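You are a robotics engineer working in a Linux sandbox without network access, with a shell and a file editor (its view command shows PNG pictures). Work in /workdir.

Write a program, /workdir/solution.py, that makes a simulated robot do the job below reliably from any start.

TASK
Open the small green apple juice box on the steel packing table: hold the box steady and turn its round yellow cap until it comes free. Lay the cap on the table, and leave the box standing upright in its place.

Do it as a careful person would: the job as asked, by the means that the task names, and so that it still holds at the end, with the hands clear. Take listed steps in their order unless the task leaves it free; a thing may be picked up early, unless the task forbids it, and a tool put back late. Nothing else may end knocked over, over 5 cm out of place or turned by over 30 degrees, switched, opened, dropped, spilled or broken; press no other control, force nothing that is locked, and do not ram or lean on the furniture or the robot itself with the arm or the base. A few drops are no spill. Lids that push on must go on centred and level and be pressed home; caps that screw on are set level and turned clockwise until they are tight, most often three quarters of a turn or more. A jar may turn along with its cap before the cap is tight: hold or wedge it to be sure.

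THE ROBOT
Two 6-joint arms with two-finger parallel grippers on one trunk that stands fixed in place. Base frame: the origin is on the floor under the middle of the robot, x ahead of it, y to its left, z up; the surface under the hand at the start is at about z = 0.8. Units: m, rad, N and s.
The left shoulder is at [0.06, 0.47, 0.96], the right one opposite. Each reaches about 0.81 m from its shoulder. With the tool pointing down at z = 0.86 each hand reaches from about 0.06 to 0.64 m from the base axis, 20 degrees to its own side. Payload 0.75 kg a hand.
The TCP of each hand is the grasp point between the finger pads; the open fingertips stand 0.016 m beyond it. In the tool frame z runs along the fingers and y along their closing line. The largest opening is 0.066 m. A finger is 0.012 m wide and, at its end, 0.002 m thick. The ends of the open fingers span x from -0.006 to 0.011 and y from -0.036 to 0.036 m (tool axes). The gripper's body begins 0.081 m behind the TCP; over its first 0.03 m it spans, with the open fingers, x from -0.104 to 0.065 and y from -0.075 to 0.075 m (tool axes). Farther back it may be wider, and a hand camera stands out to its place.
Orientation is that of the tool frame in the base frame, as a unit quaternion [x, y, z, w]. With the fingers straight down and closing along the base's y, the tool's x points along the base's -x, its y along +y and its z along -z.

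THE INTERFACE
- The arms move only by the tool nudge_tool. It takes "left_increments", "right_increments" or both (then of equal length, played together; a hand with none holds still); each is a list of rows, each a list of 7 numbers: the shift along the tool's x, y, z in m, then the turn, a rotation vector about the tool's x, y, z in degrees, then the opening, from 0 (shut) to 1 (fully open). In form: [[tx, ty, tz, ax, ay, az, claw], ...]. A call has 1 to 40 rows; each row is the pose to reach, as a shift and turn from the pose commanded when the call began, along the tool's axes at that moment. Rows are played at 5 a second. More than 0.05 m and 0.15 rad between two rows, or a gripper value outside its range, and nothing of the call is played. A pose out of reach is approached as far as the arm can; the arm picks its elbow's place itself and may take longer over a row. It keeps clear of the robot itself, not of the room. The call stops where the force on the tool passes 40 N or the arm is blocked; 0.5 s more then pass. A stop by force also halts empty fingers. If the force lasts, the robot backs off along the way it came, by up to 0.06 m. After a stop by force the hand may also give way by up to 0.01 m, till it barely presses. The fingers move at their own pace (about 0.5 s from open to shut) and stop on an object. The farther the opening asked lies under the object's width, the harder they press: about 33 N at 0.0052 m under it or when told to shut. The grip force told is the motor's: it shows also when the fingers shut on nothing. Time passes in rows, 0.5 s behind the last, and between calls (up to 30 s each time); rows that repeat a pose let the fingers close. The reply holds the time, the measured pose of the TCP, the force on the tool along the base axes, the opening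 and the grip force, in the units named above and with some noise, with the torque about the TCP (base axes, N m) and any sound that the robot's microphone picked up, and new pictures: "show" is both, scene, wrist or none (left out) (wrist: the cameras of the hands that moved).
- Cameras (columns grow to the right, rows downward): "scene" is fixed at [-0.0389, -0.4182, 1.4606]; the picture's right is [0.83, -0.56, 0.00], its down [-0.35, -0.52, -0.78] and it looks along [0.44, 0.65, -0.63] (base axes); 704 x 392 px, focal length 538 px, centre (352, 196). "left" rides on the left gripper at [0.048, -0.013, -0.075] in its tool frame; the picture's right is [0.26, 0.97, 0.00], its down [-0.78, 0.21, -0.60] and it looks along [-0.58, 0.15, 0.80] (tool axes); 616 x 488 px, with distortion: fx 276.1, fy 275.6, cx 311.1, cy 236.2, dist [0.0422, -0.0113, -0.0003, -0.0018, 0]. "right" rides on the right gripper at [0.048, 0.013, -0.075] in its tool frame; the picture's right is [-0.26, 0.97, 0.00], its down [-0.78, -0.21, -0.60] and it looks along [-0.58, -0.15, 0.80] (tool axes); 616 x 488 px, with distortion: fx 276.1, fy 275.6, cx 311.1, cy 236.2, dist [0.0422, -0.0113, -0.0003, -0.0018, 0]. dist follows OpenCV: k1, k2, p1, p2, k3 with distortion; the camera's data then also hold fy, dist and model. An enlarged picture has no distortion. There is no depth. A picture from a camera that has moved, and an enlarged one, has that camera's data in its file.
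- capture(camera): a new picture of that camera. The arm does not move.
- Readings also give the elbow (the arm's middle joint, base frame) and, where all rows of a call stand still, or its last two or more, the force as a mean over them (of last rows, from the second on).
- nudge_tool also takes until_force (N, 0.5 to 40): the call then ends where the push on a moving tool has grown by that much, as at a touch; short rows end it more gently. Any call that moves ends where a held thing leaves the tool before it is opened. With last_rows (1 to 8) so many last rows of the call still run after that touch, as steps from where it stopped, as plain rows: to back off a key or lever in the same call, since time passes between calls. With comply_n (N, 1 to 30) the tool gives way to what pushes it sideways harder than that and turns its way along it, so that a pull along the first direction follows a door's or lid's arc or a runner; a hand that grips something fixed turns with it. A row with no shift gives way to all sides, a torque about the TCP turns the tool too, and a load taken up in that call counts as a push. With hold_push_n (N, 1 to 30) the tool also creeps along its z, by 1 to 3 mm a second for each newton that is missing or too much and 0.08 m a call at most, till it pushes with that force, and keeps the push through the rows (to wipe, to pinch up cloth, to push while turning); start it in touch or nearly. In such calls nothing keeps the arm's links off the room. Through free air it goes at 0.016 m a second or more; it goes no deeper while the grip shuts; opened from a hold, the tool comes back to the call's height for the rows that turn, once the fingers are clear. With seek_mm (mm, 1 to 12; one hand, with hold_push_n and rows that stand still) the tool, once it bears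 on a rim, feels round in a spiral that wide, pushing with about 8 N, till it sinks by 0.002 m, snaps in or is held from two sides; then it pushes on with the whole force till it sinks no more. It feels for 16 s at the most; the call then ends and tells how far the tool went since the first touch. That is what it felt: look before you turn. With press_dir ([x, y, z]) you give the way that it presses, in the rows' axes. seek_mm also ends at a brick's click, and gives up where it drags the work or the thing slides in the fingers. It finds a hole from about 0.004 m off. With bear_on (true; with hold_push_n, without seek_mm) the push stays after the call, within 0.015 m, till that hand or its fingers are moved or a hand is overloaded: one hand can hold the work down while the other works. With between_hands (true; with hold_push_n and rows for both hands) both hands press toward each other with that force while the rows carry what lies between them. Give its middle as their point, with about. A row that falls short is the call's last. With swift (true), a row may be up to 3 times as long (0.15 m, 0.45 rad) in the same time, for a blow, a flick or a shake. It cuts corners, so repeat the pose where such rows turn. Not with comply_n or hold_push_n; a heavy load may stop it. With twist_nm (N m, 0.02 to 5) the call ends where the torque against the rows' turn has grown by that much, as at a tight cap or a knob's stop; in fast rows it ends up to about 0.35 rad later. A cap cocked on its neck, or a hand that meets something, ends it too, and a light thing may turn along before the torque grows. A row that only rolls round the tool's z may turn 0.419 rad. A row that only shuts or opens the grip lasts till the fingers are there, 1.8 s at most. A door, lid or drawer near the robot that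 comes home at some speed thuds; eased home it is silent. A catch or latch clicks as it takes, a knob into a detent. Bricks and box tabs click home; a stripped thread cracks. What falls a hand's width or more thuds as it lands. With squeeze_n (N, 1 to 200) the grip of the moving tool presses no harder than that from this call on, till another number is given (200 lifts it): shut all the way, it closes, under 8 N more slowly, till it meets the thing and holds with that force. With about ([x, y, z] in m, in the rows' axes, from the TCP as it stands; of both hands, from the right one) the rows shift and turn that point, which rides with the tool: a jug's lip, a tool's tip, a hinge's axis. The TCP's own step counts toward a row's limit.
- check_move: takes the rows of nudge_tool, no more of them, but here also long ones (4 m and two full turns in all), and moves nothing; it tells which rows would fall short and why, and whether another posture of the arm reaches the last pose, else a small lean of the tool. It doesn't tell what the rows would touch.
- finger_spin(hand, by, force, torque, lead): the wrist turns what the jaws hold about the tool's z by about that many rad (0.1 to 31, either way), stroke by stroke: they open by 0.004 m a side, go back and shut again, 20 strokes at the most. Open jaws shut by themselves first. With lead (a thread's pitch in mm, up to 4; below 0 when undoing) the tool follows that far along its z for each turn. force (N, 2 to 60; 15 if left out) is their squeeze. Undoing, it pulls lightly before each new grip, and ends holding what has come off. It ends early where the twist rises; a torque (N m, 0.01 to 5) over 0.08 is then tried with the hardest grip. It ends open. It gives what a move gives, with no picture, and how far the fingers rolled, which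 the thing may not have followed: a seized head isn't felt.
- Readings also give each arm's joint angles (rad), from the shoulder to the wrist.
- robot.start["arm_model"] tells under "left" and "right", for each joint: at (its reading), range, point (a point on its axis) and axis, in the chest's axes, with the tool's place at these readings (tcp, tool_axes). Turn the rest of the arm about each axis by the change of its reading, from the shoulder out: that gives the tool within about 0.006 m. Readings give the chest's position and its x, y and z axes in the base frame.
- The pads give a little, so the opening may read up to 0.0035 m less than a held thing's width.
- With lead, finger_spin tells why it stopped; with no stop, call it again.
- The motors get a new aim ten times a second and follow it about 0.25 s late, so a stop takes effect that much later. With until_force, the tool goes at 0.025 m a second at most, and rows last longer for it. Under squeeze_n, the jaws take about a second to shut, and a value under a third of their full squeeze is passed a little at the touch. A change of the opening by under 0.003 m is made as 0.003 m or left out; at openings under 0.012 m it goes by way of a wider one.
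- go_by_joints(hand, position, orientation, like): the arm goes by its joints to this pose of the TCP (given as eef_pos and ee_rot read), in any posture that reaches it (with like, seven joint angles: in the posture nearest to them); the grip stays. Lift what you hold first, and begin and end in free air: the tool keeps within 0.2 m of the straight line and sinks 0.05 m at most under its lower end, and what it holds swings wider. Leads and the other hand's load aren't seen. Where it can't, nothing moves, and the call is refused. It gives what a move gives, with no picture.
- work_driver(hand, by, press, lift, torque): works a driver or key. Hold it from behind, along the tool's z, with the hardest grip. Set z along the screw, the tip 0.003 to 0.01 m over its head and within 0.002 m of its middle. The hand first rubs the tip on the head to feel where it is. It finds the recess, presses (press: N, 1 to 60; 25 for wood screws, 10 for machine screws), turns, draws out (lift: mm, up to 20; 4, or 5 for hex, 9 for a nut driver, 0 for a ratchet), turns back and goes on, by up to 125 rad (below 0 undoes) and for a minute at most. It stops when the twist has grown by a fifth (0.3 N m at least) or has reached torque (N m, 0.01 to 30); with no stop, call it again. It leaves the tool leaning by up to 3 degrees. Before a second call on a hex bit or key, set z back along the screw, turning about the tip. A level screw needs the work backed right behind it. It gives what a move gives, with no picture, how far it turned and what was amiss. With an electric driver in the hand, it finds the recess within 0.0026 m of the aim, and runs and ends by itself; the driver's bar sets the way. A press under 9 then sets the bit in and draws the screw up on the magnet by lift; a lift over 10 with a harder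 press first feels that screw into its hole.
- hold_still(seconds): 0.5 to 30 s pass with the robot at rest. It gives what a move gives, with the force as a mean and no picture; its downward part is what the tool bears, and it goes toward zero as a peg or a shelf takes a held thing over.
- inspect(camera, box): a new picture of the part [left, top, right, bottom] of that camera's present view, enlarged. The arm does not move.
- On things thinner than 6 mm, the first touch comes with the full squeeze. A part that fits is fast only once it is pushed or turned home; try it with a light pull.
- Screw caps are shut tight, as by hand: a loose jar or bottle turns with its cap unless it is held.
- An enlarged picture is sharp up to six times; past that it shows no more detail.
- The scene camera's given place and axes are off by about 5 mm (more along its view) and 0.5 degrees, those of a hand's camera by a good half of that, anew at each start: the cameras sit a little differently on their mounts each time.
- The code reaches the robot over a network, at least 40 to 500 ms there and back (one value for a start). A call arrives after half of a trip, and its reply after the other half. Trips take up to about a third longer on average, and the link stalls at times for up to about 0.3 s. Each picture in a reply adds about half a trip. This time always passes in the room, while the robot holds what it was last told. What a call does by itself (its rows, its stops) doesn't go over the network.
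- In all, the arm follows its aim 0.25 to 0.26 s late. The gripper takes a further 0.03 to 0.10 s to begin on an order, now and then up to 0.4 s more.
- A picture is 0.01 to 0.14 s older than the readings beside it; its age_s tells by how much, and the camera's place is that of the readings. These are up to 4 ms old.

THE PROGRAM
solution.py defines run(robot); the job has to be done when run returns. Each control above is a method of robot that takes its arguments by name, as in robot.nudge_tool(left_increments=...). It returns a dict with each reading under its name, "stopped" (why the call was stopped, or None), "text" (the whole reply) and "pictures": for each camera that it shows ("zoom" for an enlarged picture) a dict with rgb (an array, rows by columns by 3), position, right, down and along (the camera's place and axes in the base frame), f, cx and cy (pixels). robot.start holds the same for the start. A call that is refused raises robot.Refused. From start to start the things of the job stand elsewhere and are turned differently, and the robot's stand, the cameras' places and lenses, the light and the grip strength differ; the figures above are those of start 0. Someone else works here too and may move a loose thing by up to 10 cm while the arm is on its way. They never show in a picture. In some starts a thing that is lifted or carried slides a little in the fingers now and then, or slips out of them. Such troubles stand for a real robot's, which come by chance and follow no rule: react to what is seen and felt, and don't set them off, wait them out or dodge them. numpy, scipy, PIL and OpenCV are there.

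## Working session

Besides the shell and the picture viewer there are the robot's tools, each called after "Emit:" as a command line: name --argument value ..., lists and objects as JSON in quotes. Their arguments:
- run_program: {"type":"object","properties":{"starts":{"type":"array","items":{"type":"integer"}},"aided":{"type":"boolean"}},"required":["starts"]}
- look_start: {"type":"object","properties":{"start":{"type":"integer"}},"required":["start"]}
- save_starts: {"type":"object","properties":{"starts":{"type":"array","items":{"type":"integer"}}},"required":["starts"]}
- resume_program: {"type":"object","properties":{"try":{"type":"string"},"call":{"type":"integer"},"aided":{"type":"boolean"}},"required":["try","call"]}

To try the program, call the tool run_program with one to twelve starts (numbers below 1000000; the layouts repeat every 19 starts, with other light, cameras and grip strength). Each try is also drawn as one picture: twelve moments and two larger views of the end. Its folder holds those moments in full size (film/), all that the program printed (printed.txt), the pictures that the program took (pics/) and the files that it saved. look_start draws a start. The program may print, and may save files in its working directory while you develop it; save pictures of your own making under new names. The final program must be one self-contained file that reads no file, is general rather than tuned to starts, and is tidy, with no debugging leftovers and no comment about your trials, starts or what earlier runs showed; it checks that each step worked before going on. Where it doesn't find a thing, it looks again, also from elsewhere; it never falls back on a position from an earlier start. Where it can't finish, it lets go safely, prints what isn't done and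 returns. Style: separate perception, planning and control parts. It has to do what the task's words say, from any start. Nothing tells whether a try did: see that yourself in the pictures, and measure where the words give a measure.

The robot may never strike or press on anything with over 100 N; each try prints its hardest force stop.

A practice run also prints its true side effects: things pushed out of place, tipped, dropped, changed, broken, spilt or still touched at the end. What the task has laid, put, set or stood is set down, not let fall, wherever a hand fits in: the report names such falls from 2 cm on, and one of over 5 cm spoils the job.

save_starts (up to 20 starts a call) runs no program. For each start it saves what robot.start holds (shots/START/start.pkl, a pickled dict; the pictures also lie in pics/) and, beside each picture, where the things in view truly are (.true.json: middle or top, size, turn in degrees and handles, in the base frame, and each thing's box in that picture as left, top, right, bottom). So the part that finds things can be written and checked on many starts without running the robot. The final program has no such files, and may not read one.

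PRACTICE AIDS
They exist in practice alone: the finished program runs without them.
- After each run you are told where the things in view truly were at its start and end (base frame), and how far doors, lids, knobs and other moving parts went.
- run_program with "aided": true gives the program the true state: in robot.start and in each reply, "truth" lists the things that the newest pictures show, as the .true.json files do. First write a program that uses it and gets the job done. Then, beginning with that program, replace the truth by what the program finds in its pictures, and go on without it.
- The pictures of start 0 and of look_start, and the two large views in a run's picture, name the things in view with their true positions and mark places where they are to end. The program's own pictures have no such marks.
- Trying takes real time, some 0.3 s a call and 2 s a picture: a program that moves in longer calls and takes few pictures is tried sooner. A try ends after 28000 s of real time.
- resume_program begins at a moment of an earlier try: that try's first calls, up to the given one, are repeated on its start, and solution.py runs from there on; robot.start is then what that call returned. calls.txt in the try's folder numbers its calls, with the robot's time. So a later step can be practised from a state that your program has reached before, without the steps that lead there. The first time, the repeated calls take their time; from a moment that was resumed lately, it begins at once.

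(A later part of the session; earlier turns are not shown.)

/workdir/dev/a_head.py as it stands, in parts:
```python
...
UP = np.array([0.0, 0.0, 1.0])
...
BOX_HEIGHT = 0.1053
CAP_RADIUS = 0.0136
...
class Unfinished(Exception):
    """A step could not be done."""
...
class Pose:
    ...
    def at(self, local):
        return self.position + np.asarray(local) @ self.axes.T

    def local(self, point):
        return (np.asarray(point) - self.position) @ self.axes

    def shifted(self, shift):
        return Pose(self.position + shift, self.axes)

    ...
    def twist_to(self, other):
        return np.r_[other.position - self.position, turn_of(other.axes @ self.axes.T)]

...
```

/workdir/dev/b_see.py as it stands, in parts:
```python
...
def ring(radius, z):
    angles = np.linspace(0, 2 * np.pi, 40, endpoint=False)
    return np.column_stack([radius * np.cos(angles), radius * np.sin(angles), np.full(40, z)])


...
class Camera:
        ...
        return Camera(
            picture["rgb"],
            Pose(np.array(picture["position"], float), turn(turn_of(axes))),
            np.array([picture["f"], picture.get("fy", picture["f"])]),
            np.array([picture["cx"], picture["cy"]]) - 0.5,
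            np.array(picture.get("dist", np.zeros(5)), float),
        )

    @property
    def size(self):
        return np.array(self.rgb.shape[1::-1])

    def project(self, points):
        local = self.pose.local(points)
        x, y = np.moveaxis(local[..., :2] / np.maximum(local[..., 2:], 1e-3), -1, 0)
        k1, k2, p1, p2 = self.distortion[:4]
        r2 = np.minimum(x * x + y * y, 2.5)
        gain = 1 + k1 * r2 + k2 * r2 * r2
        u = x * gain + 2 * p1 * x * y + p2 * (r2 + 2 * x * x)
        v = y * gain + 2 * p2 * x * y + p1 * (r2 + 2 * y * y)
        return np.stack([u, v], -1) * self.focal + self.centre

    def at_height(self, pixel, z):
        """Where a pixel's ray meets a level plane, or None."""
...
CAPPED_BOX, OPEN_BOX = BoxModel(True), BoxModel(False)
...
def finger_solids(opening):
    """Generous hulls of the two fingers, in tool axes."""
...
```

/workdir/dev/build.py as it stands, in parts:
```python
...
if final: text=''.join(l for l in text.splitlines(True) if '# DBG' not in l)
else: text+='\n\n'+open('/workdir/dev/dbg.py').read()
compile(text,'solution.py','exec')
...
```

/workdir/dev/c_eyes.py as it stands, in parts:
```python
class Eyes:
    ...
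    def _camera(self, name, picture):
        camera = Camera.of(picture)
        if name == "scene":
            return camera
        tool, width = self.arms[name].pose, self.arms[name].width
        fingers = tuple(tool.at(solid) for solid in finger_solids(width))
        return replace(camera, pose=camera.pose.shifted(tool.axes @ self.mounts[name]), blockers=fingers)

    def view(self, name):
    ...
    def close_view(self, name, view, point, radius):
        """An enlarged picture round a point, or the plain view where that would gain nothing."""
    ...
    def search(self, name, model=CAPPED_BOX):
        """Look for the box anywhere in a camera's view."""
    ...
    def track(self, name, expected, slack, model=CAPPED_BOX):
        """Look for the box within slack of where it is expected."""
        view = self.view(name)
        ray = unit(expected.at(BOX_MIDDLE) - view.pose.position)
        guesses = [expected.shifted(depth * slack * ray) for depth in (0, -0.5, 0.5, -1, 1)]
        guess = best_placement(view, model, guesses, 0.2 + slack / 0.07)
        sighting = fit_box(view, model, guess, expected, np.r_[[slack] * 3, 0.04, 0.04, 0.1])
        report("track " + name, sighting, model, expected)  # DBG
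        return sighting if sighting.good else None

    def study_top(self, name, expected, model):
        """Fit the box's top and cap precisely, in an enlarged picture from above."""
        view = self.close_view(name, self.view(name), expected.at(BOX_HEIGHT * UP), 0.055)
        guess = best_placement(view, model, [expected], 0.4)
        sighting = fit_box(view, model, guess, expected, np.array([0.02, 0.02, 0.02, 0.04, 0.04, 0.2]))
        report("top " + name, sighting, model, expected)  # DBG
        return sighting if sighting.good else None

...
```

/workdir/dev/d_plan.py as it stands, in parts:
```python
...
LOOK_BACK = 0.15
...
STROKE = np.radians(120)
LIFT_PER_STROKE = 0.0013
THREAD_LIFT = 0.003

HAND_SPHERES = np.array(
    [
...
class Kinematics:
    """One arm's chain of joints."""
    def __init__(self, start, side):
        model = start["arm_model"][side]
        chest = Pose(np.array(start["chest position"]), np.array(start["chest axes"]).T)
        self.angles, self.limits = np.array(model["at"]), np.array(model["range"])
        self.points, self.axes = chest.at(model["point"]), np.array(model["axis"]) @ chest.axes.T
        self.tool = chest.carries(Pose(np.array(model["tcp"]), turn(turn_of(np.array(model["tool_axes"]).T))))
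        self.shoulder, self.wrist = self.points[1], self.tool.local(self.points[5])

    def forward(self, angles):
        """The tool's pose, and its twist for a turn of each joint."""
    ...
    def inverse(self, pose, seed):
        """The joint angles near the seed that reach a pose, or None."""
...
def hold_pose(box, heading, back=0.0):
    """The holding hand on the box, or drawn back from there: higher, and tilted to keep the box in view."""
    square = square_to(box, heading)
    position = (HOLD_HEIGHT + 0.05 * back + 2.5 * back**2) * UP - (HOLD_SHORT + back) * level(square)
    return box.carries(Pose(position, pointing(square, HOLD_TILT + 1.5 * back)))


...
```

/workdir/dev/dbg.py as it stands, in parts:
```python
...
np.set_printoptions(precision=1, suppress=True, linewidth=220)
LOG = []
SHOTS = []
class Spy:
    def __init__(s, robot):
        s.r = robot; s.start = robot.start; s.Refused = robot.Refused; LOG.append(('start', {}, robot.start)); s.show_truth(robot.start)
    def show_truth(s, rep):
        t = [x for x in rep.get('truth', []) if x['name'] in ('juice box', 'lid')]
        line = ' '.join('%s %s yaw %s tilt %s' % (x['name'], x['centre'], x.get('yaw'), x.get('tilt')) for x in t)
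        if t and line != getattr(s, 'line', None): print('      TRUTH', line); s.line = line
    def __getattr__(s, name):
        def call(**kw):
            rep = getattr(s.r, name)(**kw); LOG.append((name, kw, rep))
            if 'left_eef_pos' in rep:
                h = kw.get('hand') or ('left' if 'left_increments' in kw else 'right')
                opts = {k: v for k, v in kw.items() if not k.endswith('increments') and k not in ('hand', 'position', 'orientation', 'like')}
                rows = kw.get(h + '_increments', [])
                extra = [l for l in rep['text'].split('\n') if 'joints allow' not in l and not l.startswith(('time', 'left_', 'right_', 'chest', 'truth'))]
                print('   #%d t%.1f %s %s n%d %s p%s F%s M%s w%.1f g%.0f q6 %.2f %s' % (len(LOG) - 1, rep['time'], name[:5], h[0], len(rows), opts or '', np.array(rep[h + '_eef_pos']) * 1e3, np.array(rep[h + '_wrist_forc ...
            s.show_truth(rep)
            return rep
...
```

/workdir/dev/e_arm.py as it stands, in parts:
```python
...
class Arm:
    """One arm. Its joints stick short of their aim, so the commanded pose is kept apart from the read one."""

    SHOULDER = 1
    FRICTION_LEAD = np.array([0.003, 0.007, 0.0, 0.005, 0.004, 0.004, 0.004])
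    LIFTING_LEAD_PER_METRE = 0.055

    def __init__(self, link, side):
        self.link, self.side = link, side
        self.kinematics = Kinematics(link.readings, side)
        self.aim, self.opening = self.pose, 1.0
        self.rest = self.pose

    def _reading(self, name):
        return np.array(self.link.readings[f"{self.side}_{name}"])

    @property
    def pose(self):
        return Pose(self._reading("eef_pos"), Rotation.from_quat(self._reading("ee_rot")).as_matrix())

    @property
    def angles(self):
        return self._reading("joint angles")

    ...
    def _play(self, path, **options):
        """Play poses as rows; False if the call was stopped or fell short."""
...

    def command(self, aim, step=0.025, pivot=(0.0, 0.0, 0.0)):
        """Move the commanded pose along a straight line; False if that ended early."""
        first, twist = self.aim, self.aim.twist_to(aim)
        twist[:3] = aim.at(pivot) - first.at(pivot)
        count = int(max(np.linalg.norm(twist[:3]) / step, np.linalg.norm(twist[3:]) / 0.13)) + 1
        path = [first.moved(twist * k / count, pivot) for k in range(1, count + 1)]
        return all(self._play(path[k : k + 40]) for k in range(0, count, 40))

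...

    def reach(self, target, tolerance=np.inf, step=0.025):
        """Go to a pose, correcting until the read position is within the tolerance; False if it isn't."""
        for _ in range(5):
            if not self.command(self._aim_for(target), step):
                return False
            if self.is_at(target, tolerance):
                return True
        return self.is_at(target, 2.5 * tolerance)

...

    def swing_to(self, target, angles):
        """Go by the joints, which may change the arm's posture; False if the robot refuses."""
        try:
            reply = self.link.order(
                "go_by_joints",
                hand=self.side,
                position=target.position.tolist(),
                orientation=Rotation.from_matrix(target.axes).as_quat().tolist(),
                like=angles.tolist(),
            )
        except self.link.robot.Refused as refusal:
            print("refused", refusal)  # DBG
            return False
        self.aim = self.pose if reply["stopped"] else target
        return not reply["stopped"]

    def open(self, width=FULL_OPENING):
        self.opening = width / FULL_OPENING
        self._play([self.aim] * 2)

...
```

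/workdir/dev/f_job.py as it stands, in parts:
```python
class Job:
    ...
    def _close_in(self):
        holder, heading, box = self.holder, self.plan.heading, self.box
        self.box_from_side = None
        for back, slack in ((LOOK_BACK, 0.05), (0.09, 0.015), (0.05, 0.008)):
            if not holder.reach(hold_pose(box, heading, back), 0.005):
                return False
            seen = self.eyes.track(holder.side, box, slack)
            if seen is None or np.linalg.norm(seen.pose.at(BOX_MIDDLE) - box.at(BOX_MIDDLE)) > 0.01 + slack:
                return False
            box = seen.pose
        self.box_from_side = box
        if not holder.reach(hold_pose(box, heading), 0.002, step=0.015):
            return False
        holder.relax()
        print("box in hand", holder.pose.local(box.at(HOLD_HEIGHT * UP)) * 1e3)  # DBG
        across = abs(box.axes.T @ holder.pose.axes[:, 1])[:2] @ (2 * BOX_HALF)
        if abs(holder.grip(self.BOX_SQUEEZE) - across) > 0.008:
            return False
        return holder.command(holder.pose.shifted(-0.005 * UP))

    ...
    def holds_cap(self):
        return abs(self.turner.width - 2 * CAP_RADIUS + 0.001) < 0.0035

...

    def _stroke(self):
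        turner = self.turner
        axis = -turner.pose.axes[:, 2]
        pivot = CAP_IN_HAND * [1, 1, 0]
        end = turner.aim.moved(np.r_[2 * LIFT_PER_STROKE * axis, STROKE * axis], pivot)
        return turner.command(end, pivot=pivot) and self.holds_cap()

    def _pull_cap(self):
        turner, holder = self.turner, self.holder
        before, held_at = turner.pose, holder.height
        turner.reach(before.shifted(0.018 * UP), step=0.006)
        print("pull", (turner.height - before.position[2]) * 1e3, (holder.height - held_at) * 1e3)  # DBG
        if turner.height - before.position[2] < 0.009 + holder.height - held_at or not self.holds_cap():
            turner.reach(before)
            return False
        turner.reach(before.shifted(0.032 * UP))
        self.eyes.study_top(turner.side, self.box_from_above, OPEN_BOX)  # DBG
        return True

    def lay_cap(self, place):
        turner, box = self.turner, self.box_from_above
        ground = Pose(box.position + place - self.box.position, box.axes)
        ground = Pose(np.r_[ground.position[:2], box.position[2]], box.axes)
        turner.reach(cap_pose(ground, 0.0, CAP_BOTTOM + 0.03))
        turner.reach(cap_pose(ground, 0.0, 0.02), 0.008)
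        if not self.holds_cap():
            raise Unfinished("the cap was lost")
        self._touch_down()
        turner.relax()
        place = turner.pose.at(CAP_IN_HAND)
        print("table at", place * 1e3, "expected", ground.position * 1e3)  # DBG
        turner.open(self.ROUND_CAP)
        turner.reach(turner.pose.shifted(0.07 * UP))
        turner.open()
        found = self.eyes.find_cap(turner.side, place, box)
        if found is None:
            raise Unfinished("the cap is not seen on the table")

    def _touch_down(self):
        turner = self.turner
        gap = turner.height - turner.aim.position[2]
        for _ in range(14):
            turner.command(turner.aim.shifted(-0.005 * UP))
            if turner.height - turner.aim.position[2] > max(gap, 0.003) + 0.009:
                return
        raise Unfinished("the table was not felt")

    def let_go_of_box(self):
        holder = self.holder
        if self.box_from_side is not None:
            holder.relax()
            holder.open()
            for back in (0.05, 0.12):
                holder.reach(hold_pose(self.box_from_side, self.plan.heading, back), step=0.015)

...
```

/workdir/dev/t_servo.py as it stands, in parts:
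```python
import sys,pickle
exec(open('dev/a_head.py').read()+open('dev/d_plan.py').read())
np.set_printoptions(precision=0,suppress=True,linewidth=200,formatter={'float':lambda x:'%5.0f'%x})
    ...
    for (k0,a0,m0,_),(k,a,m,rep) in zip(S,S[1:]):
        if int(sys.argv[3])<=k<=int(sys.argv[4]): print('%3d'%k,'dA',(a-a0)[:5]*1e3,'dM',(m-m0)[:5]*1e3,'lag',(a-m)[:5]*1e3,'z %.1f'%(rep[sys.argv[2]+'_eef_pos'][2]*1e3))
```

View /workdir/runs/008_start2/film.png

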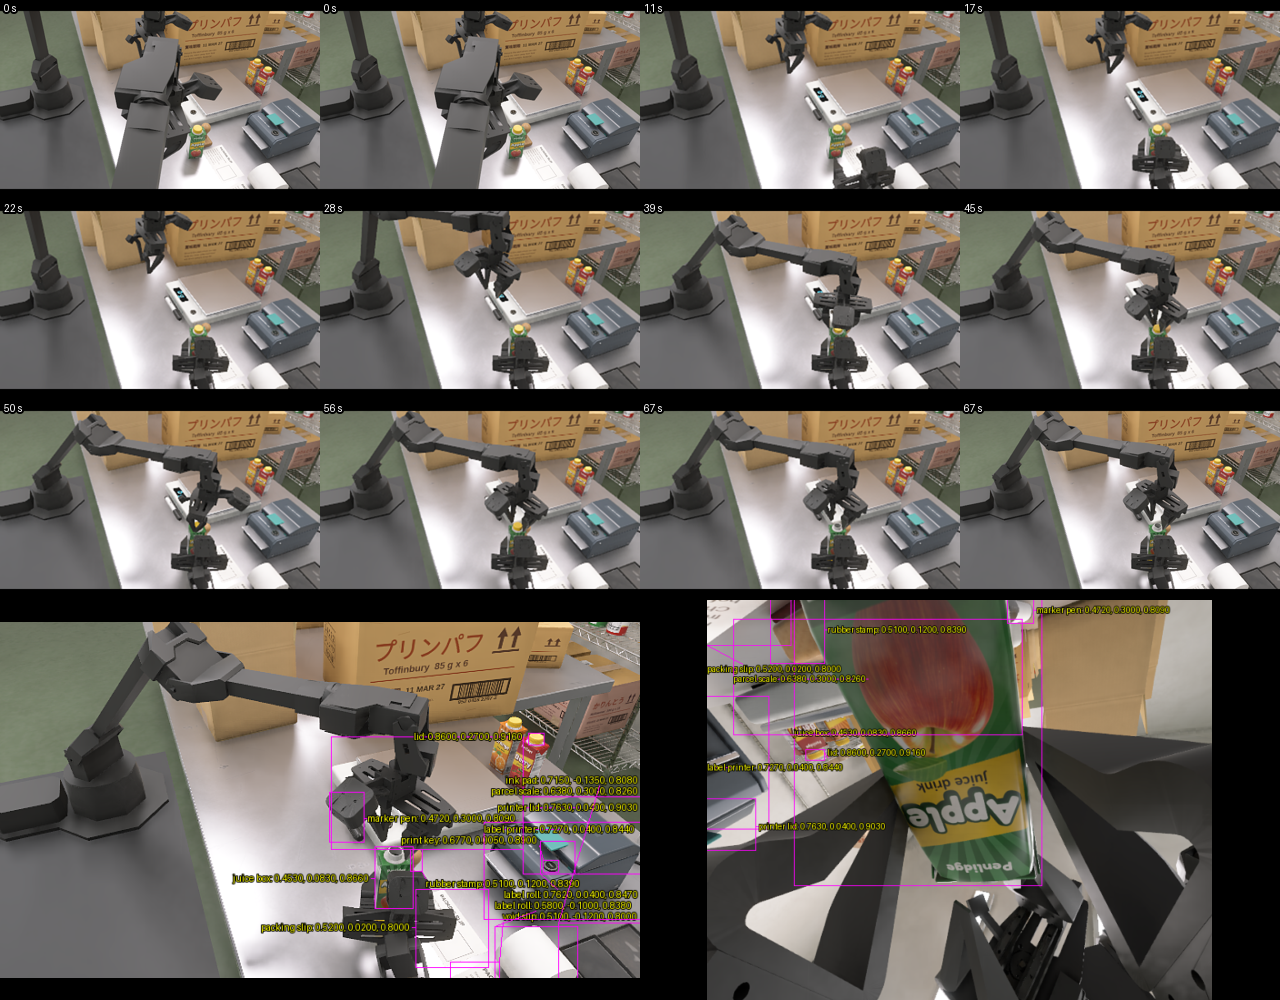

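```bash
cd /workdir; export OMP_NUM_THREADS=1; sed -i "s/exec(open('dev\/a_head.py').read()+open('dev\/d_plan.py').read())/exec(open('dev\/a_head.py').read()+open('dev\/d_plan.py').read())/; s/'z %.1f'%(rep\[sys.argv\[2\]+'_eef_pos'\]\[2\]\*1e3))/'z %.1f'%(rep[sys.argv[2]+'_eef_pos'][2]*1e3),'F',np.array(rep[sys.argv[2]+'_wrist_force']))/" dev/t_servo.py; timeout 300 python3 dev/t_servo.py 008_start2 right 0 30; echo;  timeout 300 python3 dev/t_servo.py 008_start2 left 20 60; echo; timeout 300 python3 dev/t_servo.py 008_start1 left 0 30; echo; timeout 300 python3 dev/t_servo.py 008_start6 right 0 30; grep -h "^track\|^top\|^search\|in hand\|^pull" runs/008_start{0,1,6}/printed.txt | cut -c1-150
```

```text
  4 dA [   -4   -28    -2    -6    -6] dM [   -4   -15     0   -13    -8] lag [   -5   -41    -4    -3    -9] z 925.4 F [   11     7    -7]
  5 dA [   -9     2   -14     0   -35] dM [  -10    -1    -2    -5   -35] lag [   -3   -38   -16     2    -9] z 930.6 F [   -3    -0    -7]
  7 dA [  106   279  -244    34    34] dM [  101   240  -235    35    26] lag [    1     1   -25     1    -2] z 878.2 F [  -12   -11     6]
  8 dA [   -9     0    -6   -10   -23] dM [   -7     7   -14   -10   -24] lag [   -1    -6   -17     0    -1] z 880.9 F [  -12    -9     5]
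  9 dA [   -4     0    -7     2   -17] dM [   -2     0    -3     0   -10] lag [   -3    -6   -21     2    -8] z 883.2 F [  -12    -9     4]
 10 dA [   -0     0    -0     2    -2] dM [   -0     0    -2     0    -1] lag [   -4    -6   -18     3    -9] z 884.0 F [  -12    -7     4]
 12 dA [  154    32    47   472   210] dM [  145    26    29   456   199] lag [    4    -0    -1    20     2] z 867.2 F [    2     2     4]
 13 dA [  -10     0   -12     1   -31] dM [   -6     4     0    14   -22] lag [   -0    -4   -13     6    -8] z 869.1 F [  -10    -8     6]
 14 dA [    0     0    -4     0   -15] dM [   -0     2    -2     3   -11] lag [    0    -5   -15     3   -11] z 870.6 F [  -10   -11     7]
 16 dA [   82   160  -203   248    44] dM [   81   159  -201   249    36] lag [    1    -5   -17     2    -4] z 853.5 F [  -10   -15     8]
 17 dA [  -11     1    -5    -9   -44] dM [   -4     4    -7     3   -36] lag [   -5    -8   -15   -10   -11] z 860.6 F [  -13   -12     8]
 18 dA [   11   -33     3    -1    44] dM [    3     2    -3   -12    33] lag [    2   -43    -8     0     1] z 853.9 F [   -3    -4    -6]
 19 dA [   -1   -12    -3     9    -7] dM [   -0    -9     0    -2     3] lag [    2   -46   -12    11    -9] z 859.2 F [    3     3    -8]
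 20 dA [   -9     3    -4     1   -27] dM [   -4     1    -2     9   -30] lag [   -2   -44   -14     3    -6] z 865.3 F [   -2    -1    -5]
 21 dA [    2    44    14    -3     6] dM [   -1     8     1     3    -3] lag [    1    -8    -1    -3     3] z 859.9 F [    3     1     4]
 22 dA [    0    -0     0     0    -0] dM [    1     2     0    -3    -1] lag [   -0   -10    -1    -1     4] z 858.6 F [    1     2     4]
 23 dA [    0    22    -3     6   -11] dM [    1     3     0    11    -9] lag [   -1     9    -5    -6     3] z 858.6 F [   -6    -8    12]

 27 dA [    6   409  -547    18    85] dM [    4   412  -543    15    88] lag [    5     8   -12     2    -5] z 975.7 F [  -22    22   -10]
 30 dA [    4   -79   228    15  -201] dM [    5   -35   198    12  -196] lag [    4   -36    18     4   -11] z 936.4 F [   25   -24     4]
 33 dA [    1   -25    52     0   -31] dM [    3   -24    59     2   -33] lag [    3   -36    11     3    -9] z 932.1 F [   23   -23     4]
 34 dA [   -7     1    -2    -1     2] dM [   -3    -1     5     0    -3] lag [   -2   -33     4     2    -4] z 931.5 F [   24   -25     3]
 35 dA [   -0     0    -0     0     0] dM [   -1     1    -3     1     7] lag [   -1   -34     7     1   -11] z 931.7 F [    7    -7    -0]
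 36 dA [   11    45   -33   -25    33] dM [   10    11   -26   -25    22] lag [    0     0     0     0     0] z 933.6 F [   12   -13     5]
 37 dA [    0     0    -0     0     0] dM [   -1    -0     5     3    -7] lag [    1     0    -5    -3     7] z 932.1 F [   17   -20     9]
 38 dA [    0    -0     0    -0    -0] dM [    0    -0     4     1     0] lag [    1     0    -9    -4     6] z 930.9 F [   15   -16     5]
 39 dA [  -11     0   -12    26    12] dM [   -8    -3    -7    23    12] lag [   -2     4   -14    -1     6] z 934.8 F [  -14    15    -8]
 42 dA [    1   -51    61    -8   -51] dM [    0   -25    51    -2   -44] lag [   -1   -22    -3    -7    -1] z 933.4 F [   23   -24     4]
 43 dA [    1    -0    13    -2   -12] dM [   -1     1     4     1    -7] lag [    1   -23     5   -10    -6] z 931.6 F [   21   -22     3]
 44 dA [    0    -0     0     0    -0] dM [    1    -6    15    -4   -14] lag [    0   -17   -10    -6     8] z 930.4 F [   22   -22     3]
 45 dA [    1    43   -88    -7    81] dM [   -0    23   -75   -18    75] lag [    1     2   -22     5    13] z 939.8 F [    7    -6    -0]
 46 dA [   -1    -2    22    -5   -13] dM [   -0     1     1     0    -2] lag [    0    -1    -1    -0     2] z 938.9 F [   15   -16     5]
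 47 dA [   -0     0    -0    -0     0] dM [   -1    -1     1     5    -1] lag [    1    -1    -2    -5     3] z 938.8 F [   11   -10     4]
 48 dA [    4   -44    41    22   -41] dM [    6   -27    51    20   -44] lag [   -0   -17   -13    -3     6] z 938.5 F [    2    -3    -6]
 51 dA [  -10    -0     1    -8    11] dM [   -9    -0    -2    -2     3] lag [   -2   -17   -10    -8    14] z 939.1 F [   17   -17    -0]
 52 dA [    0    -0     0     0    -0] dM [   -1    -1     2    -0    -1] lag [   -1   -16   -11    -8    14] z 939.2 F [   10   -11     1]
 53 dA [   -2    36   -75     1    67] dM [   -2    12   -63    -2    70] lag [   -1     8   -24    -5    12] z 951.6 F [   -3     3    -3]
 54 dA [    1    -8    24     5   -12] dM [    0     3     3     5    -1] lag [   -0    -3    -3    -5     1] z 949.0 F [   17   -18     6]
 55 dA [    0     0     0    -0    -0] dM [   -0    -2    14     1   -11] lag [    0    -1   -17    -6    12] z 945.6 F [   -2     2    -4]
 56 dA [    7   -45    58    -7   -56] dM [    7   -31    55   -11   -56] lag [    1   -16   -14    -2    12] z 946.3 F [   23   -22     4]

  4 dA [   -3   -20     5    -1    -6] dM [   -2   -20     6    -3    -7] lag [   -4   -28     1     1   -10] z 928.4 F [    7    -9    -8]
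  5 dA [   -5     1    -2     5   -24] dM [  -13     1     1   -13   -27] lag [    4   -29    -2    19    -7] z 931.8 F [    2    -4    -8]
  7 dA [  190   340  -217   216   -96] dM [  190   309  -207   235   -91] lag [    3     2   -11     0   -12] z 882.3 F [   -5     8     7]
  8 dA [   -8     0    -2   -10   -14] dM [   -7     4    -6   -19   -16] lag [    2    -2    -7    10   -11] z 884.5 F [   -6     7     8]
 10 dA [  -16   115  -162   -94     1] dM [  -12   116  -158   -77    -3] lag [   -2    -3   -11    -7    -6] z 874.6 F [   -7     8     7]
 11 dA [   -3     0    -0    -2   -29] dM [   -3     2    -5   -10   -21] lag [   -2    -5    -6     2   -15] z 879.0 F [   -5     6     6]
 13 dA [  -35   164  -234  -225   -23] dM [  -33   158  -230  -228   -24] lag [   -3     2   -11     5   -13] z 863.1 F [   -7    10     6]
 14 dA [   -2     0    -3     8   -14] dM [   -2     7    -3     9   -14] lag [   -4    -6   -11     4   -13] z 863.1 F [   -4     7     6]
 15 dA [   -3     0    -3    -1   -18] dM [   -2     0    -2     2   -15] lag [   -5    -6   -11     0   -16] z 866.5 F [   -6     7     6]
 16 dA [   -1     0    -0    -8    -1] dM [   -3    -0    -1    -5    -7] lag [   -3    -6   -10    -3   -10] z 867.9 F [   -4     5     5]
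 17 dA [    8     0     0     1     0] dM [    2     1    -1    -2    -5] lag [    3    -6    -9    -0    -5] z 868.7 F [   -4     7     6]
 18 dA [   -3     6     9     0     5] dM [    1     5    -0    -3     1] lag [   -1    -5     0     3    -1] z 865.5 F [   -1    -0     5]
 19 dA [    0     0    -0    -0     0] dM [   -2     0     1     3     1] lag [    0    -5    -1     0    -2] z 865.0 F [   -1     1     5]
 20 dA [   -0    19    -3     4    -6] dM [    1     3     0     6    -9] lag [   -1    11    -4    -2     1] z 865.1 F [   -4     5    12]

  4 dA [   -1   -24     5     4    -5] dM [   -1   -21     3     1    -7] lag [    0   -36     7     9    -5] z 928.5 F [    5    12    -8]
  5 dA [  -10     1     5     3   -40] dM [   -9    -0     7     9   -41] lag [   -1   -35     4     2    -4] z 933.6 F [    6    12    -6]
  7 dA [   71   295  -238   160   -16] dM [   66   272  -223   156   -23] lag [    4   -11   -10     7     4] z 885.8 F [   -4   -11     6]
  8 dA [    1   -26    -3     2     8] dM [    4     1    -6     7    15] lag [    1   -38    -8     2    -3] z 885.0 F [   -3    -6    -6]
  9 dA [   -7    -9    -1   -10    -8] dM [    0    -2    -1     2   -11] lag [   -6   -45    -7   -11     0] z 888.3 F [    0     2    -8]
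 10 dA [   -2    -1    13    -2     8] dM [   -6    -5     3   -14     2] lag [   -2   -41     3     2     6] z 888.9 F [    5    11    -9]
 11 dA [   -4     1    -1    10   -48] dM [   -1     1     1    12   -33] lag [   -4   -40     2     0   -10] z 894.8 F [    4     9    -8]
 13 dA [   31   205  -176    22   -54] dM [   26   168  -157    24   -54] lag [   -0    -4   -17    -1   -10] z 867.1 F [   -4   -11     8]
 14 dA [   -9     0    -4    -8   -31] dM [   -4     6    -6    -2   -37] lag [   -5    -9   -16    -8    -3] z 872.6 F [   -5    -8     5]
 15 dA [    1   -28     1    -2    41] dM [   -4    -1    -2   -10    29] lag [    0   -37   -13     1     8] z 867.7 F [   -4    -6    -5]
 16 dA [    8   -10    -1    10     2] dM [    2    -2    -1     2     8] lag [    6   -45   -13     9     3] z 867.8 F [   -1    -4    -8]
 17 dA [   -1     2    -3     1   -48] dM [    4    -1    -3    10   -37] lag [    2   -41   -14    -0    -8] z 876.8 F [   -1    -4    -7]
 19 dA [   35   181  -229    -1    70] dM [   36   151  -227    -1    53] lag [    1   -11   -16    -0     9] z 857.1 F [   -6   -14     7]
 20 dA [   -6   -30    -1     0     2] dM [   -3     1    -4    -4    16] lag [   -2   -42   -13     4    -5] z 854.9 F [   -1     2    -8]
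 21 dA [    1   -11    -2     4   -10] dM [    1    -8    -1     8    -8] lag [   -2   -45   -14     0    -7] z 861.9 F [    2     2    -8]
 22 dA [   -4     3    -4    -9   -29] dM [   -1    -1    -1    -2   -32] lag [   -5   -42   -18    -7    -4] z 868.7 F [   -2    -2    -7]
 23 dA [   -1     2     1    -1    11] dM [   -5    -0    -1   -14     6] lag [   -1   -39   -16     6     1] z 867.4 F [   -2    -1    -7]
 24 dA [    1    39    16    -6    -1] dM [   -0     8    -1     0    -1] lag [    0    -8     1    -0     1] z 862.9 F [    2     4     3]
 25 dA [   -0    -0     0     0    -0] dM [    0     4     1     4     1] lag [    0   -12    -1    -4    -1] z 860.0 F [    2     3     4]
 26 dA [   -0    25    -4     8    -7] dM [   -0     4    -1     4   -11] lag [    0     9    -4    -0     3] z 859.9 F [   -3    -8    12]
search scene #2: mid [323.6  -6.4 880. ] yaw 118.1 lean [-0.1 -0. ] match 0.94 
track left #6: mid [327.2  -9.9 886.6] yaw 119.8 lean [0.1 1.7] match 0.95 moved [ 3.6 -3.5  6.6] deg [-1.7  0.1  1.7]
track left #9: mid [327.8 -11.1 887. ] yaw 118.5 lean [1.2 1.1] match 0.87 moved [ 0.6 -1.2  0.4] deg [ 0.6  1.  -1.3]
track left #12: mid [327.6  -9.6 886.7] yaw 120.1 lean [0.2 1.2] match 0.90 moved [-0.3  1.5 -0.2] deg [-0.1 -1.   1.6]
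box in hand [-4.7  0.8  6.6]
track right #23: mid [326.1 -20.7 876.3] yaw 119.0 lean [-1.3  3.8] match 0.91 moved [  2.5 -14.2  -3.7] deg [-3.9 -1.3  0.9]
top right #26: mid [324.1 -15.4 878.5] yaw 116.7 lean [0.  1.3] match 0.99 moved [-2.   5.3  2.2] deg [ 2.6  1.2 -2.3]
top right #29: mid [322.9 -14.5 877.9] yaw 116.1 lean [1.2 1.3] match 0.98 moved [-1.2  0.9 -0.5] deg [-0.   1.1 -0.6]
cap in hand [ 1.7  0.2 20.4]
top right #41: mid [322.3 -15.  877.7] yaw 116.7 lean [1.2 0.2] match 0.98 moved [-1.2 -0.6 -0.3] deg [1.1 1.2 0. ]
cap in hand [ 1.7  0.3 19.7]
top right #53: mid [321.4 -16.2 878.2] yaw 116.3 lean [1.4 0.1] match 0.97 moved [-1.5 -0.6  0.5] deg [ 1.1  1.4 -0.4]
cap in hand [ 1.6 -0.8 20.1]
pull 20.499999999999964 0.0
top right #64: mid [321.9 -19.4 879.3] yaw 115.8 lean [-3.3  3. ] match 0.62 moved [-0.2 -2.6  1.1] deg [-1.7 -3.3 -0.8]
track left #82: mid [324.5  -9.2 886. ] yaw 117.2 lean [0.3 0.7] match 0.93 moved [-3.1  0.4 -0.8] deg [ 0.5  0.1 -2.9]
search scene #2: mid [338.1 -35.7 880. ] yaw 19.7 lean [-0.  0.] match 0.95 
track left #6: mid [298.6 -62.7 869.2] yaw 15.7 lean [-1.4 -2.7] match 0.91 moved [-39.5 -27.1 -10.8] deg [ 2.7 -1.3 -3.9]
track left #9: mid [301.2 -61.8 879.6] yaw 12.8 lean [-1.2 -3.4] match 0.92 moved [ 2.6  1.  10.4] deg [ 0.8  0.4 -2.9]
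track left #12: mid [302.8 -57.7 879.1] yaw 4.7 lean [-0.8 -3.6] match 0.92 moved [ 1.6  4.1 -0.5] deg [ 0.3  0.9 -8.1]
box in hand [-4.4  1.9  4.9]
track right #23: mid [324.4 -32.5 883. ] yaw 16.9 lean [3.8 1.8] match 0.96 moved [-13.7   3.2   3. ] deg [-1.9  3.8 -2.8]
top right #26: mid [327.9 -32.1 880.1] yaw 18.8 lean [ 5.5 -1.1] match 0.98 moved [ 3.5  0.4 -2.9] deg [3.  1.7 1.6]
top right #29: mid [329.7 -33.3 881.8] yaw 18.3 lean [ 5.4 -1.4] match 0.97 moved [ 1.7 -1.2  1.7] deg [ 0.3 -0.1 -0.5]
cap in hand [ 1.6  0.6 18.9]
top right #40: mid [329.1 -35.4 882.2] yaw 16.5 lean [ 8.1 -1.7] match 0.96 moved [-0.5 -2.   0.4] deg [ 0.3  2.6 -2.4]
cap in hand [ 1.2 -0.1 20.3]
top right #51: mid [328.  -34.4 882.3] yaw 17.4 lean [ 8.8 -2.1] match 0.97 moved [-2.5  1.3  0.3] deg [ 0.8  3.4 -1.6]
cap in hand [ 0.9 -0.1 20.6]
pull 15.40000000000008 0.0
top right #58: mid [328.5 -34.4 883.3] yaw 16.8 lean [ 1.8 -0.4] match 0.68 moved [-1.2  0.5  1.2] deg [-0.8 -3.7 -1.9]
track left #77: mid [290.9 -52.3 868.1] yaw 10.5 lean [-2.  -2.7] match 0.91 moved [-11.9   5.4 -11. ] deg [-1.  -1.6  5.7]
search scene #2: mid [223.9 125.8 880. ] yaw 86.4 lean [0. 0.] match 0.95 
track right #6: mid [239.2 129.1 877.5] yaw 85.3 lean [-1.3  2.3] match 0.97 moved [15.3  3.3 -2.5] deg [-2.3 -1.3 -1.1]
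track right #12: mid [238.6 131.7 878.6] yaw 86.8 lean [-0.7  0.5] match 0.91 moved [-0.5  2.6  1.1] deg [1.8 0.6 1.4]
track right #18: mid [239.  134.9 880.1] yaw 87.8 lean [-0.7  1.4] match 0.85 moved [0.4 3.2 1.5] deg [-0.8 -0.   1. ]
box in hand [-8.1 -0.3  6.4]
track left #29: mid [244.7 128.5 884.1] yaw 84.3 lean [-1.8 -0.3] match 0.99 moved [20.8  2.7  4.1] deg [ 0.4 -1.8 -2.2]
top left #32: mid [245.1 129.1 881. ] yaw 83.2 lean [-1.2  0.3] match 0.99 moved [ 0.3  0.6 -3.1] deg [-0.6  0.7 -1. ]
top left #35: mid [243.5 129.9 880. ] yaw 84.1 lean [-1.9 -1. ] match 0.99 moved [-1.6  0.8 -0.9] deg [ 1.2 -0.8  0.9]
cap in hand [ 0.3  0.9 17.5]
top left #43: mid [244.2 130.2 880.4] yaw 85.1 lean [-2.  -1.8] match 0.99 moved [1.1 0.9 0.4] deg [ 2.  -0.9  1.8]
cap in hand [ 0.1 -0.2 19. ]
top left #52: mid [245.1 130.  880.4] yaw 85.9 lean [-1.9 -1.7] match 0.99 moved [1.3 0.9 0. ] deg [ 1.9 -0.8  2.7]
cap in hand [ 1.1  0.9 18.4]
pull 13.800000000000034 0.0
top left #63: mid [245.9 130.4 879. ] yaw 83.9 lean [ 0.2 -0.8] match 0.71 moved [ 1.2  1.5 -1.3] deg [1.1 1.4 0.7]
track right #82: mid [239.6 132.9 877.2] yaw 88.2 lean [-0.5  3. ] match 0.93 moved [ 0.5 -2.  -2.9] deg [-1.7  0.2  0.4]
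```

```bash
cd /workdir; python3 - <<'E'
p='dev/e_arm.py'; s=open(p).read()
a=s.index('    SHOULDER = 1'); b=s.index('    def _reading')
s=s[:a]+'''    SHOULDER = 1
    FRICTION_LAG = np.array([0.0035, 0.017, 0.0, 0.007, 0.005, 0.006, 0.004])
    USUAL_SAG = np.array([0.0, -0.015, 0.0, -0.003, 0.0, 0.0, 0.0])

    def __init__(self, link, side):
        self.link, self.side = link, side
        self.kinematics = Kinematics(link.readings, side)
        self.rest = self.aim = self.pose
        self.opening = 1.0
        self.sag = self.USUAL_SAG

'''+s[b:]
a=s.index('    def command(self'); b=s.index('    def swing_to')
s=s[:a]+'''    def command(self, aim, step=0.025):
        """Move the commanded pose along a straight line; False if that ended early."""
        first, twist = self.aim, self.aim.twist_to(aim)
        count = int(max(np.linalg.norm(twist[:3]) / step, np.linalg.norm(twist[3:]) / 0.13)) + 1
        path = [first.moved(twist * k / count) for k in range(1, count + 1)]
        return all(self._play(path[k : k + 40]) for k in range(0, count, 40))

    def _joint_change(self, pose):
        """How far each joint has to turn from the read pose to another one, or None."""
        now, then = (self.kinematics.inverse(end, self.angles) for end in (self.pose, pose))
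        return None if now is None or then is None else then - now

    def _aim_for(self, target):
        """The command that should bring the read pose to the target, given the friction in each joint."""
        wanted, lag = self._joint_change(target), self._joint_change(self.aim)
        if wanted is None or lag is None:
            return target
        jacobian = self.kinematics.forward(self.angles + wanted)[1]
        stand_in = self._sparing_shoulder(jacobian, wanted[self.SHOULDER])
        way = np.sign(wanted + stand_in)
        lead = self.sag + way * np.clip(way * (lag - self.sag), self.FRICTION_LAG, 1.3 * self.FRICTION_LAG)
        return target.moved(jacobian @ (stand_in + np.where(np.abs(wanted + stand_in) > 0.0015, lead, lag)))

    def _sparing_shoulder(self, jacobian, wanted):
        """The shoulder sticks most, so for a small turn the other joints stand in and the tool leans a little."""
        others = jacobian * np.array([1, 1, 1, 0.02, 0.02, 0.02])[:, None]
        missing = others[:, self.SHOULDER] * wanted
        others[:, self.SHOULDER] = 0
        change = np.linalg.pinv(others, rcond=1e-3) @ missing
        change[self.SHOULDER] = -wanted
        return change if np.linalg.norm(jacobian[3:] @ change) < 0.022 else np.zeros(7)

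    def _learn_sag(self, before):
        """A joint that has just moved lags by its friction; what lag remains is its sag under the arm's weight."""
        moved, lag = self.angles - before, self._joint_change(self.aim)
        if lag is not None:
            sag = np.clip(lag - np.sign(moved) * self.FRICTION_LAG, self.USUAL_SAG - 0.015, self.USUAL_SAG + 0.015)
            self.sag = self.sag + np.where(np.abs(moved) > 0.008, 0.7, 0.0) * (sag - self.sag)

    def reach(self, target, tolerance=np.inf, step=0.025):
        """Go to a pose, correcting until the read position is within the tolerance; False if it isn't."""
        for _ in range(5):
            before = self.angles
            if self.command(self._aim_for(target), step):
                self._learn_sag(before)
            if self.is_at(target, tolerance):
                return True
        return self.is_at(target, 2.5 * tolerance)

    def is_at(self, target, tolerance):
        error = self.pose.twist_to(target)
        return np.linalg.norm(error[:3]) < tolerance and np.linalg.norm(error[3:]) < 0.025 + 8 * tolerance

    def relax(self, shift=(0.0, 0.0, 0.0)):
        """Just carry the arm's weight where it is; a shift makes it press that way."""
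        jacobian = self.kinematics.forward(self.angles)[1]
        return self.command(self.pose.moved(jacobian @ self.sag).shifted(shift))

    def roll(self, angle, rise):
        """Turn the wrist anticlockwise as seen from behind the hand, and tell how far it went."""
        first = self.angles[6]
        for _ in range(4):
            left = angle - (first - self.angles[6])
            if self.command(self.aim.moved(np.r_[rise * left / angle * UP, -left * self.aim.axes[:, 2]])):
                break
            self.relax()
        return first - self.angles[6]

'''+s[b:]
s=s.replace('''    @property
    def height(self):
        return self.pose.position[2]
''','''    @property
    def height(self):
        return self.pose.position[2]

    @property
    def upward_force(self):
        return self._reading("wrist_force")[2]
''')
s=s.replace('''        self.aim = self.pose if reply["stopped"] else target
''','''        self.aim = self.pose if reply["stopped"] else target
''')
s=s.replace("def reach(self, target, tolerance=np.inf, step=0.025):","def reach(self, target, tolerance=0.025, step=0.025):")
open(p,'w').write(s)

p='dev/c_eyes.py'; s=open(p).read()
s=s.replace("np.r_[[slack] * 3, 0.04, 0.04, 0.1]","np.r_[[slack] * 3, 0.03, 0.03, 0.015]")
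s=s.replace('''        fingers = tuple(tool.at(solid) for solid in finger_solids(width))
        return replace(camera, pose=camera.pose.shifted(tool.axes @ self.mounts[name]), blockers=fingers)
''','''        fingers = tuple(tool.at(solid) for solid in finger_solids(width))
        return replace(camera, pose=camera.pose.shifted(tool.axes @ self.mounts[name]), blockers=fingers)
''')
s=s.replace('''    def study_top(self, name, expected, model):
        """Fit the box's top and cap precisely, in an enlarged picture from above."""
        view = self.close_view(name, self.view(name), expected.at(BOX_HEIGHT * UP), 0.055)
''','''    def study_top(self, name, expected, model, hidden=()):
        """Fit the box's top precisely, in an enlarged picture from above."""
        view = self.close_view(name, self.view(name), expected.at(BOX_HEIGHT * UP), 0.055)
        view = replace(view, blockers=(*view.blockers, *hidden))
''')
open(p,'w').write(s)

p='dev/f_job.py'; s=open(p).read()
s=s.replace("return holder.command(holder.pose.shifted(-0.005 * UP))","return holder.relax(-0.015 * UP)")
s=s.replace('''        self.box_from_side = None
        for back, slack''','''        self.box_from_side = None
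        holder.reach(hold_pose(box, heading, LOOK_BACK), 0.008)
        again = self.eyes.search("scene")
        if again is not None and np.linalg.norm(again.position - box.position) > 0.03:
            return False
        for back, slack''')
s=s.replace('''            if not holder.reach(hold_pose(box, heading, back), 0.005):
                return False
''','''            if back < LOOK_BACK and not holder.reach(hold_pose(box, heading, back), 0.006):
                return False
''')
s=s.replace("holder.reach(hold_pose(box, heading), 0.002, step=0.015)","holder.reach(hold_pose(box, heading), 0.0025, step=0.015)")
a=s.index('    def _stroke(self'); b=s.index('    def lay_cap')
s=s[:a]+'''    def _stroke(self):
        self.turner.relax()
        return self.turner.roll(STROKE, LIFT_PER_STROKE) > 0.8 * STROKE and self.holds_cap()

    def _pull_cap(self):
        """Lift the cap gently; if the box tries to come along, put it down again."""
        turner, holder, box = self.turner, self.holder, self.box_from_above
        before, held_at = turner.pose, holder.height
        turner.reach(before.shifted(0.016 * UP), step=0.006)
        print("pull", (turner.height - before.position[2]) * 1e3, (holder.height - held_at) * 1e3)  # DBG
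        if turner.height - before.position[2] > 0.008 + holder.height - held_at and self.holds_cap():
            turner.reach(before.shifted(0.032 * UP))
            seen = self.eyes.study_top(turner.side, box, OPEN_BOX, [turner.pose.at(HELD_CAP_HULL)])
            if seen is not None and seen.pose.position[2] < box.position[2] + 0.012:
                return True
        turner.reach(before, 0.002, step=0.006)
        return False

'''+s[b:]
a=s.index('    def _touch_down'); b=s.index('    def let_go_of_box')
s=s[:a]+'''    def _touch_down(self):
        turner = self.turner
        free, stalled = turner.upward_force, 0
        for _ in range(16):
            height = turner.height
            turner.command(turner.aim.shifted(-0.004 * UP))
            stalled = stalled + 1 if height - turner.height < 0.0015 else 0
            if stalled and turner.upward_force > max(free, 6) + 6 or stalled > 3:
                return
        raise Unfinished("the table was not felt")

'''+s[b:]
open(p,'w').write(s)
p='dev/d_plan.py'; s=open(p).read()
s=s.replace("THREAD_LIFT = 0.003\n","THREAD_LIFT = 0.003\nHELD_CAP_HULL = np.vstack([ring(CAP_RADIUS + 0.003, z) for z in (0.004, 0.024)])\n")
s=s.replace("        self.shoulder, self.wrist = self.points[1], self.tool.local(self.points[5])\n","        self.shoulder = self.points[1]\n")
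open(p,'w').write(s)

p='dev/dbg.py'; s=open(p).read()
s=s.replace("LOG = []\n","""LOG = []
import builtins
_out = open('debug.txt', 'w')
def print(*a, **k):
    builtins.print(*a, file=_out, flush=True)
    if a and isinstance(a[0], str) and a[0].startswith(('Done', 'Not done', 'Note')): builtins.print(*a)
""")
s=s.replace("if x['name'] in ('juice box', 'lid')]","if x['name'] in ('juice box', 'lid') and x['centre'][0] < 0.8]")
s=s.replace("if 'joints allow' not in l and not l.startswith(('time',","if 'joints allow' not in l and not l.startswith(('stops so far', 'time',")
open(p,'w').write(s)
E
sed -i "s/^exec(open('dev\/a_head.py').read()+open('dev\/d_plan.py').read())/exec(open('dev\/a_head.py').read()+open('dev\/b_see.py').read()+open('dev\/d_plan.py').read())/" dev/t_servo.py
python3 dev/build.py
```

```text
1125 lines
```

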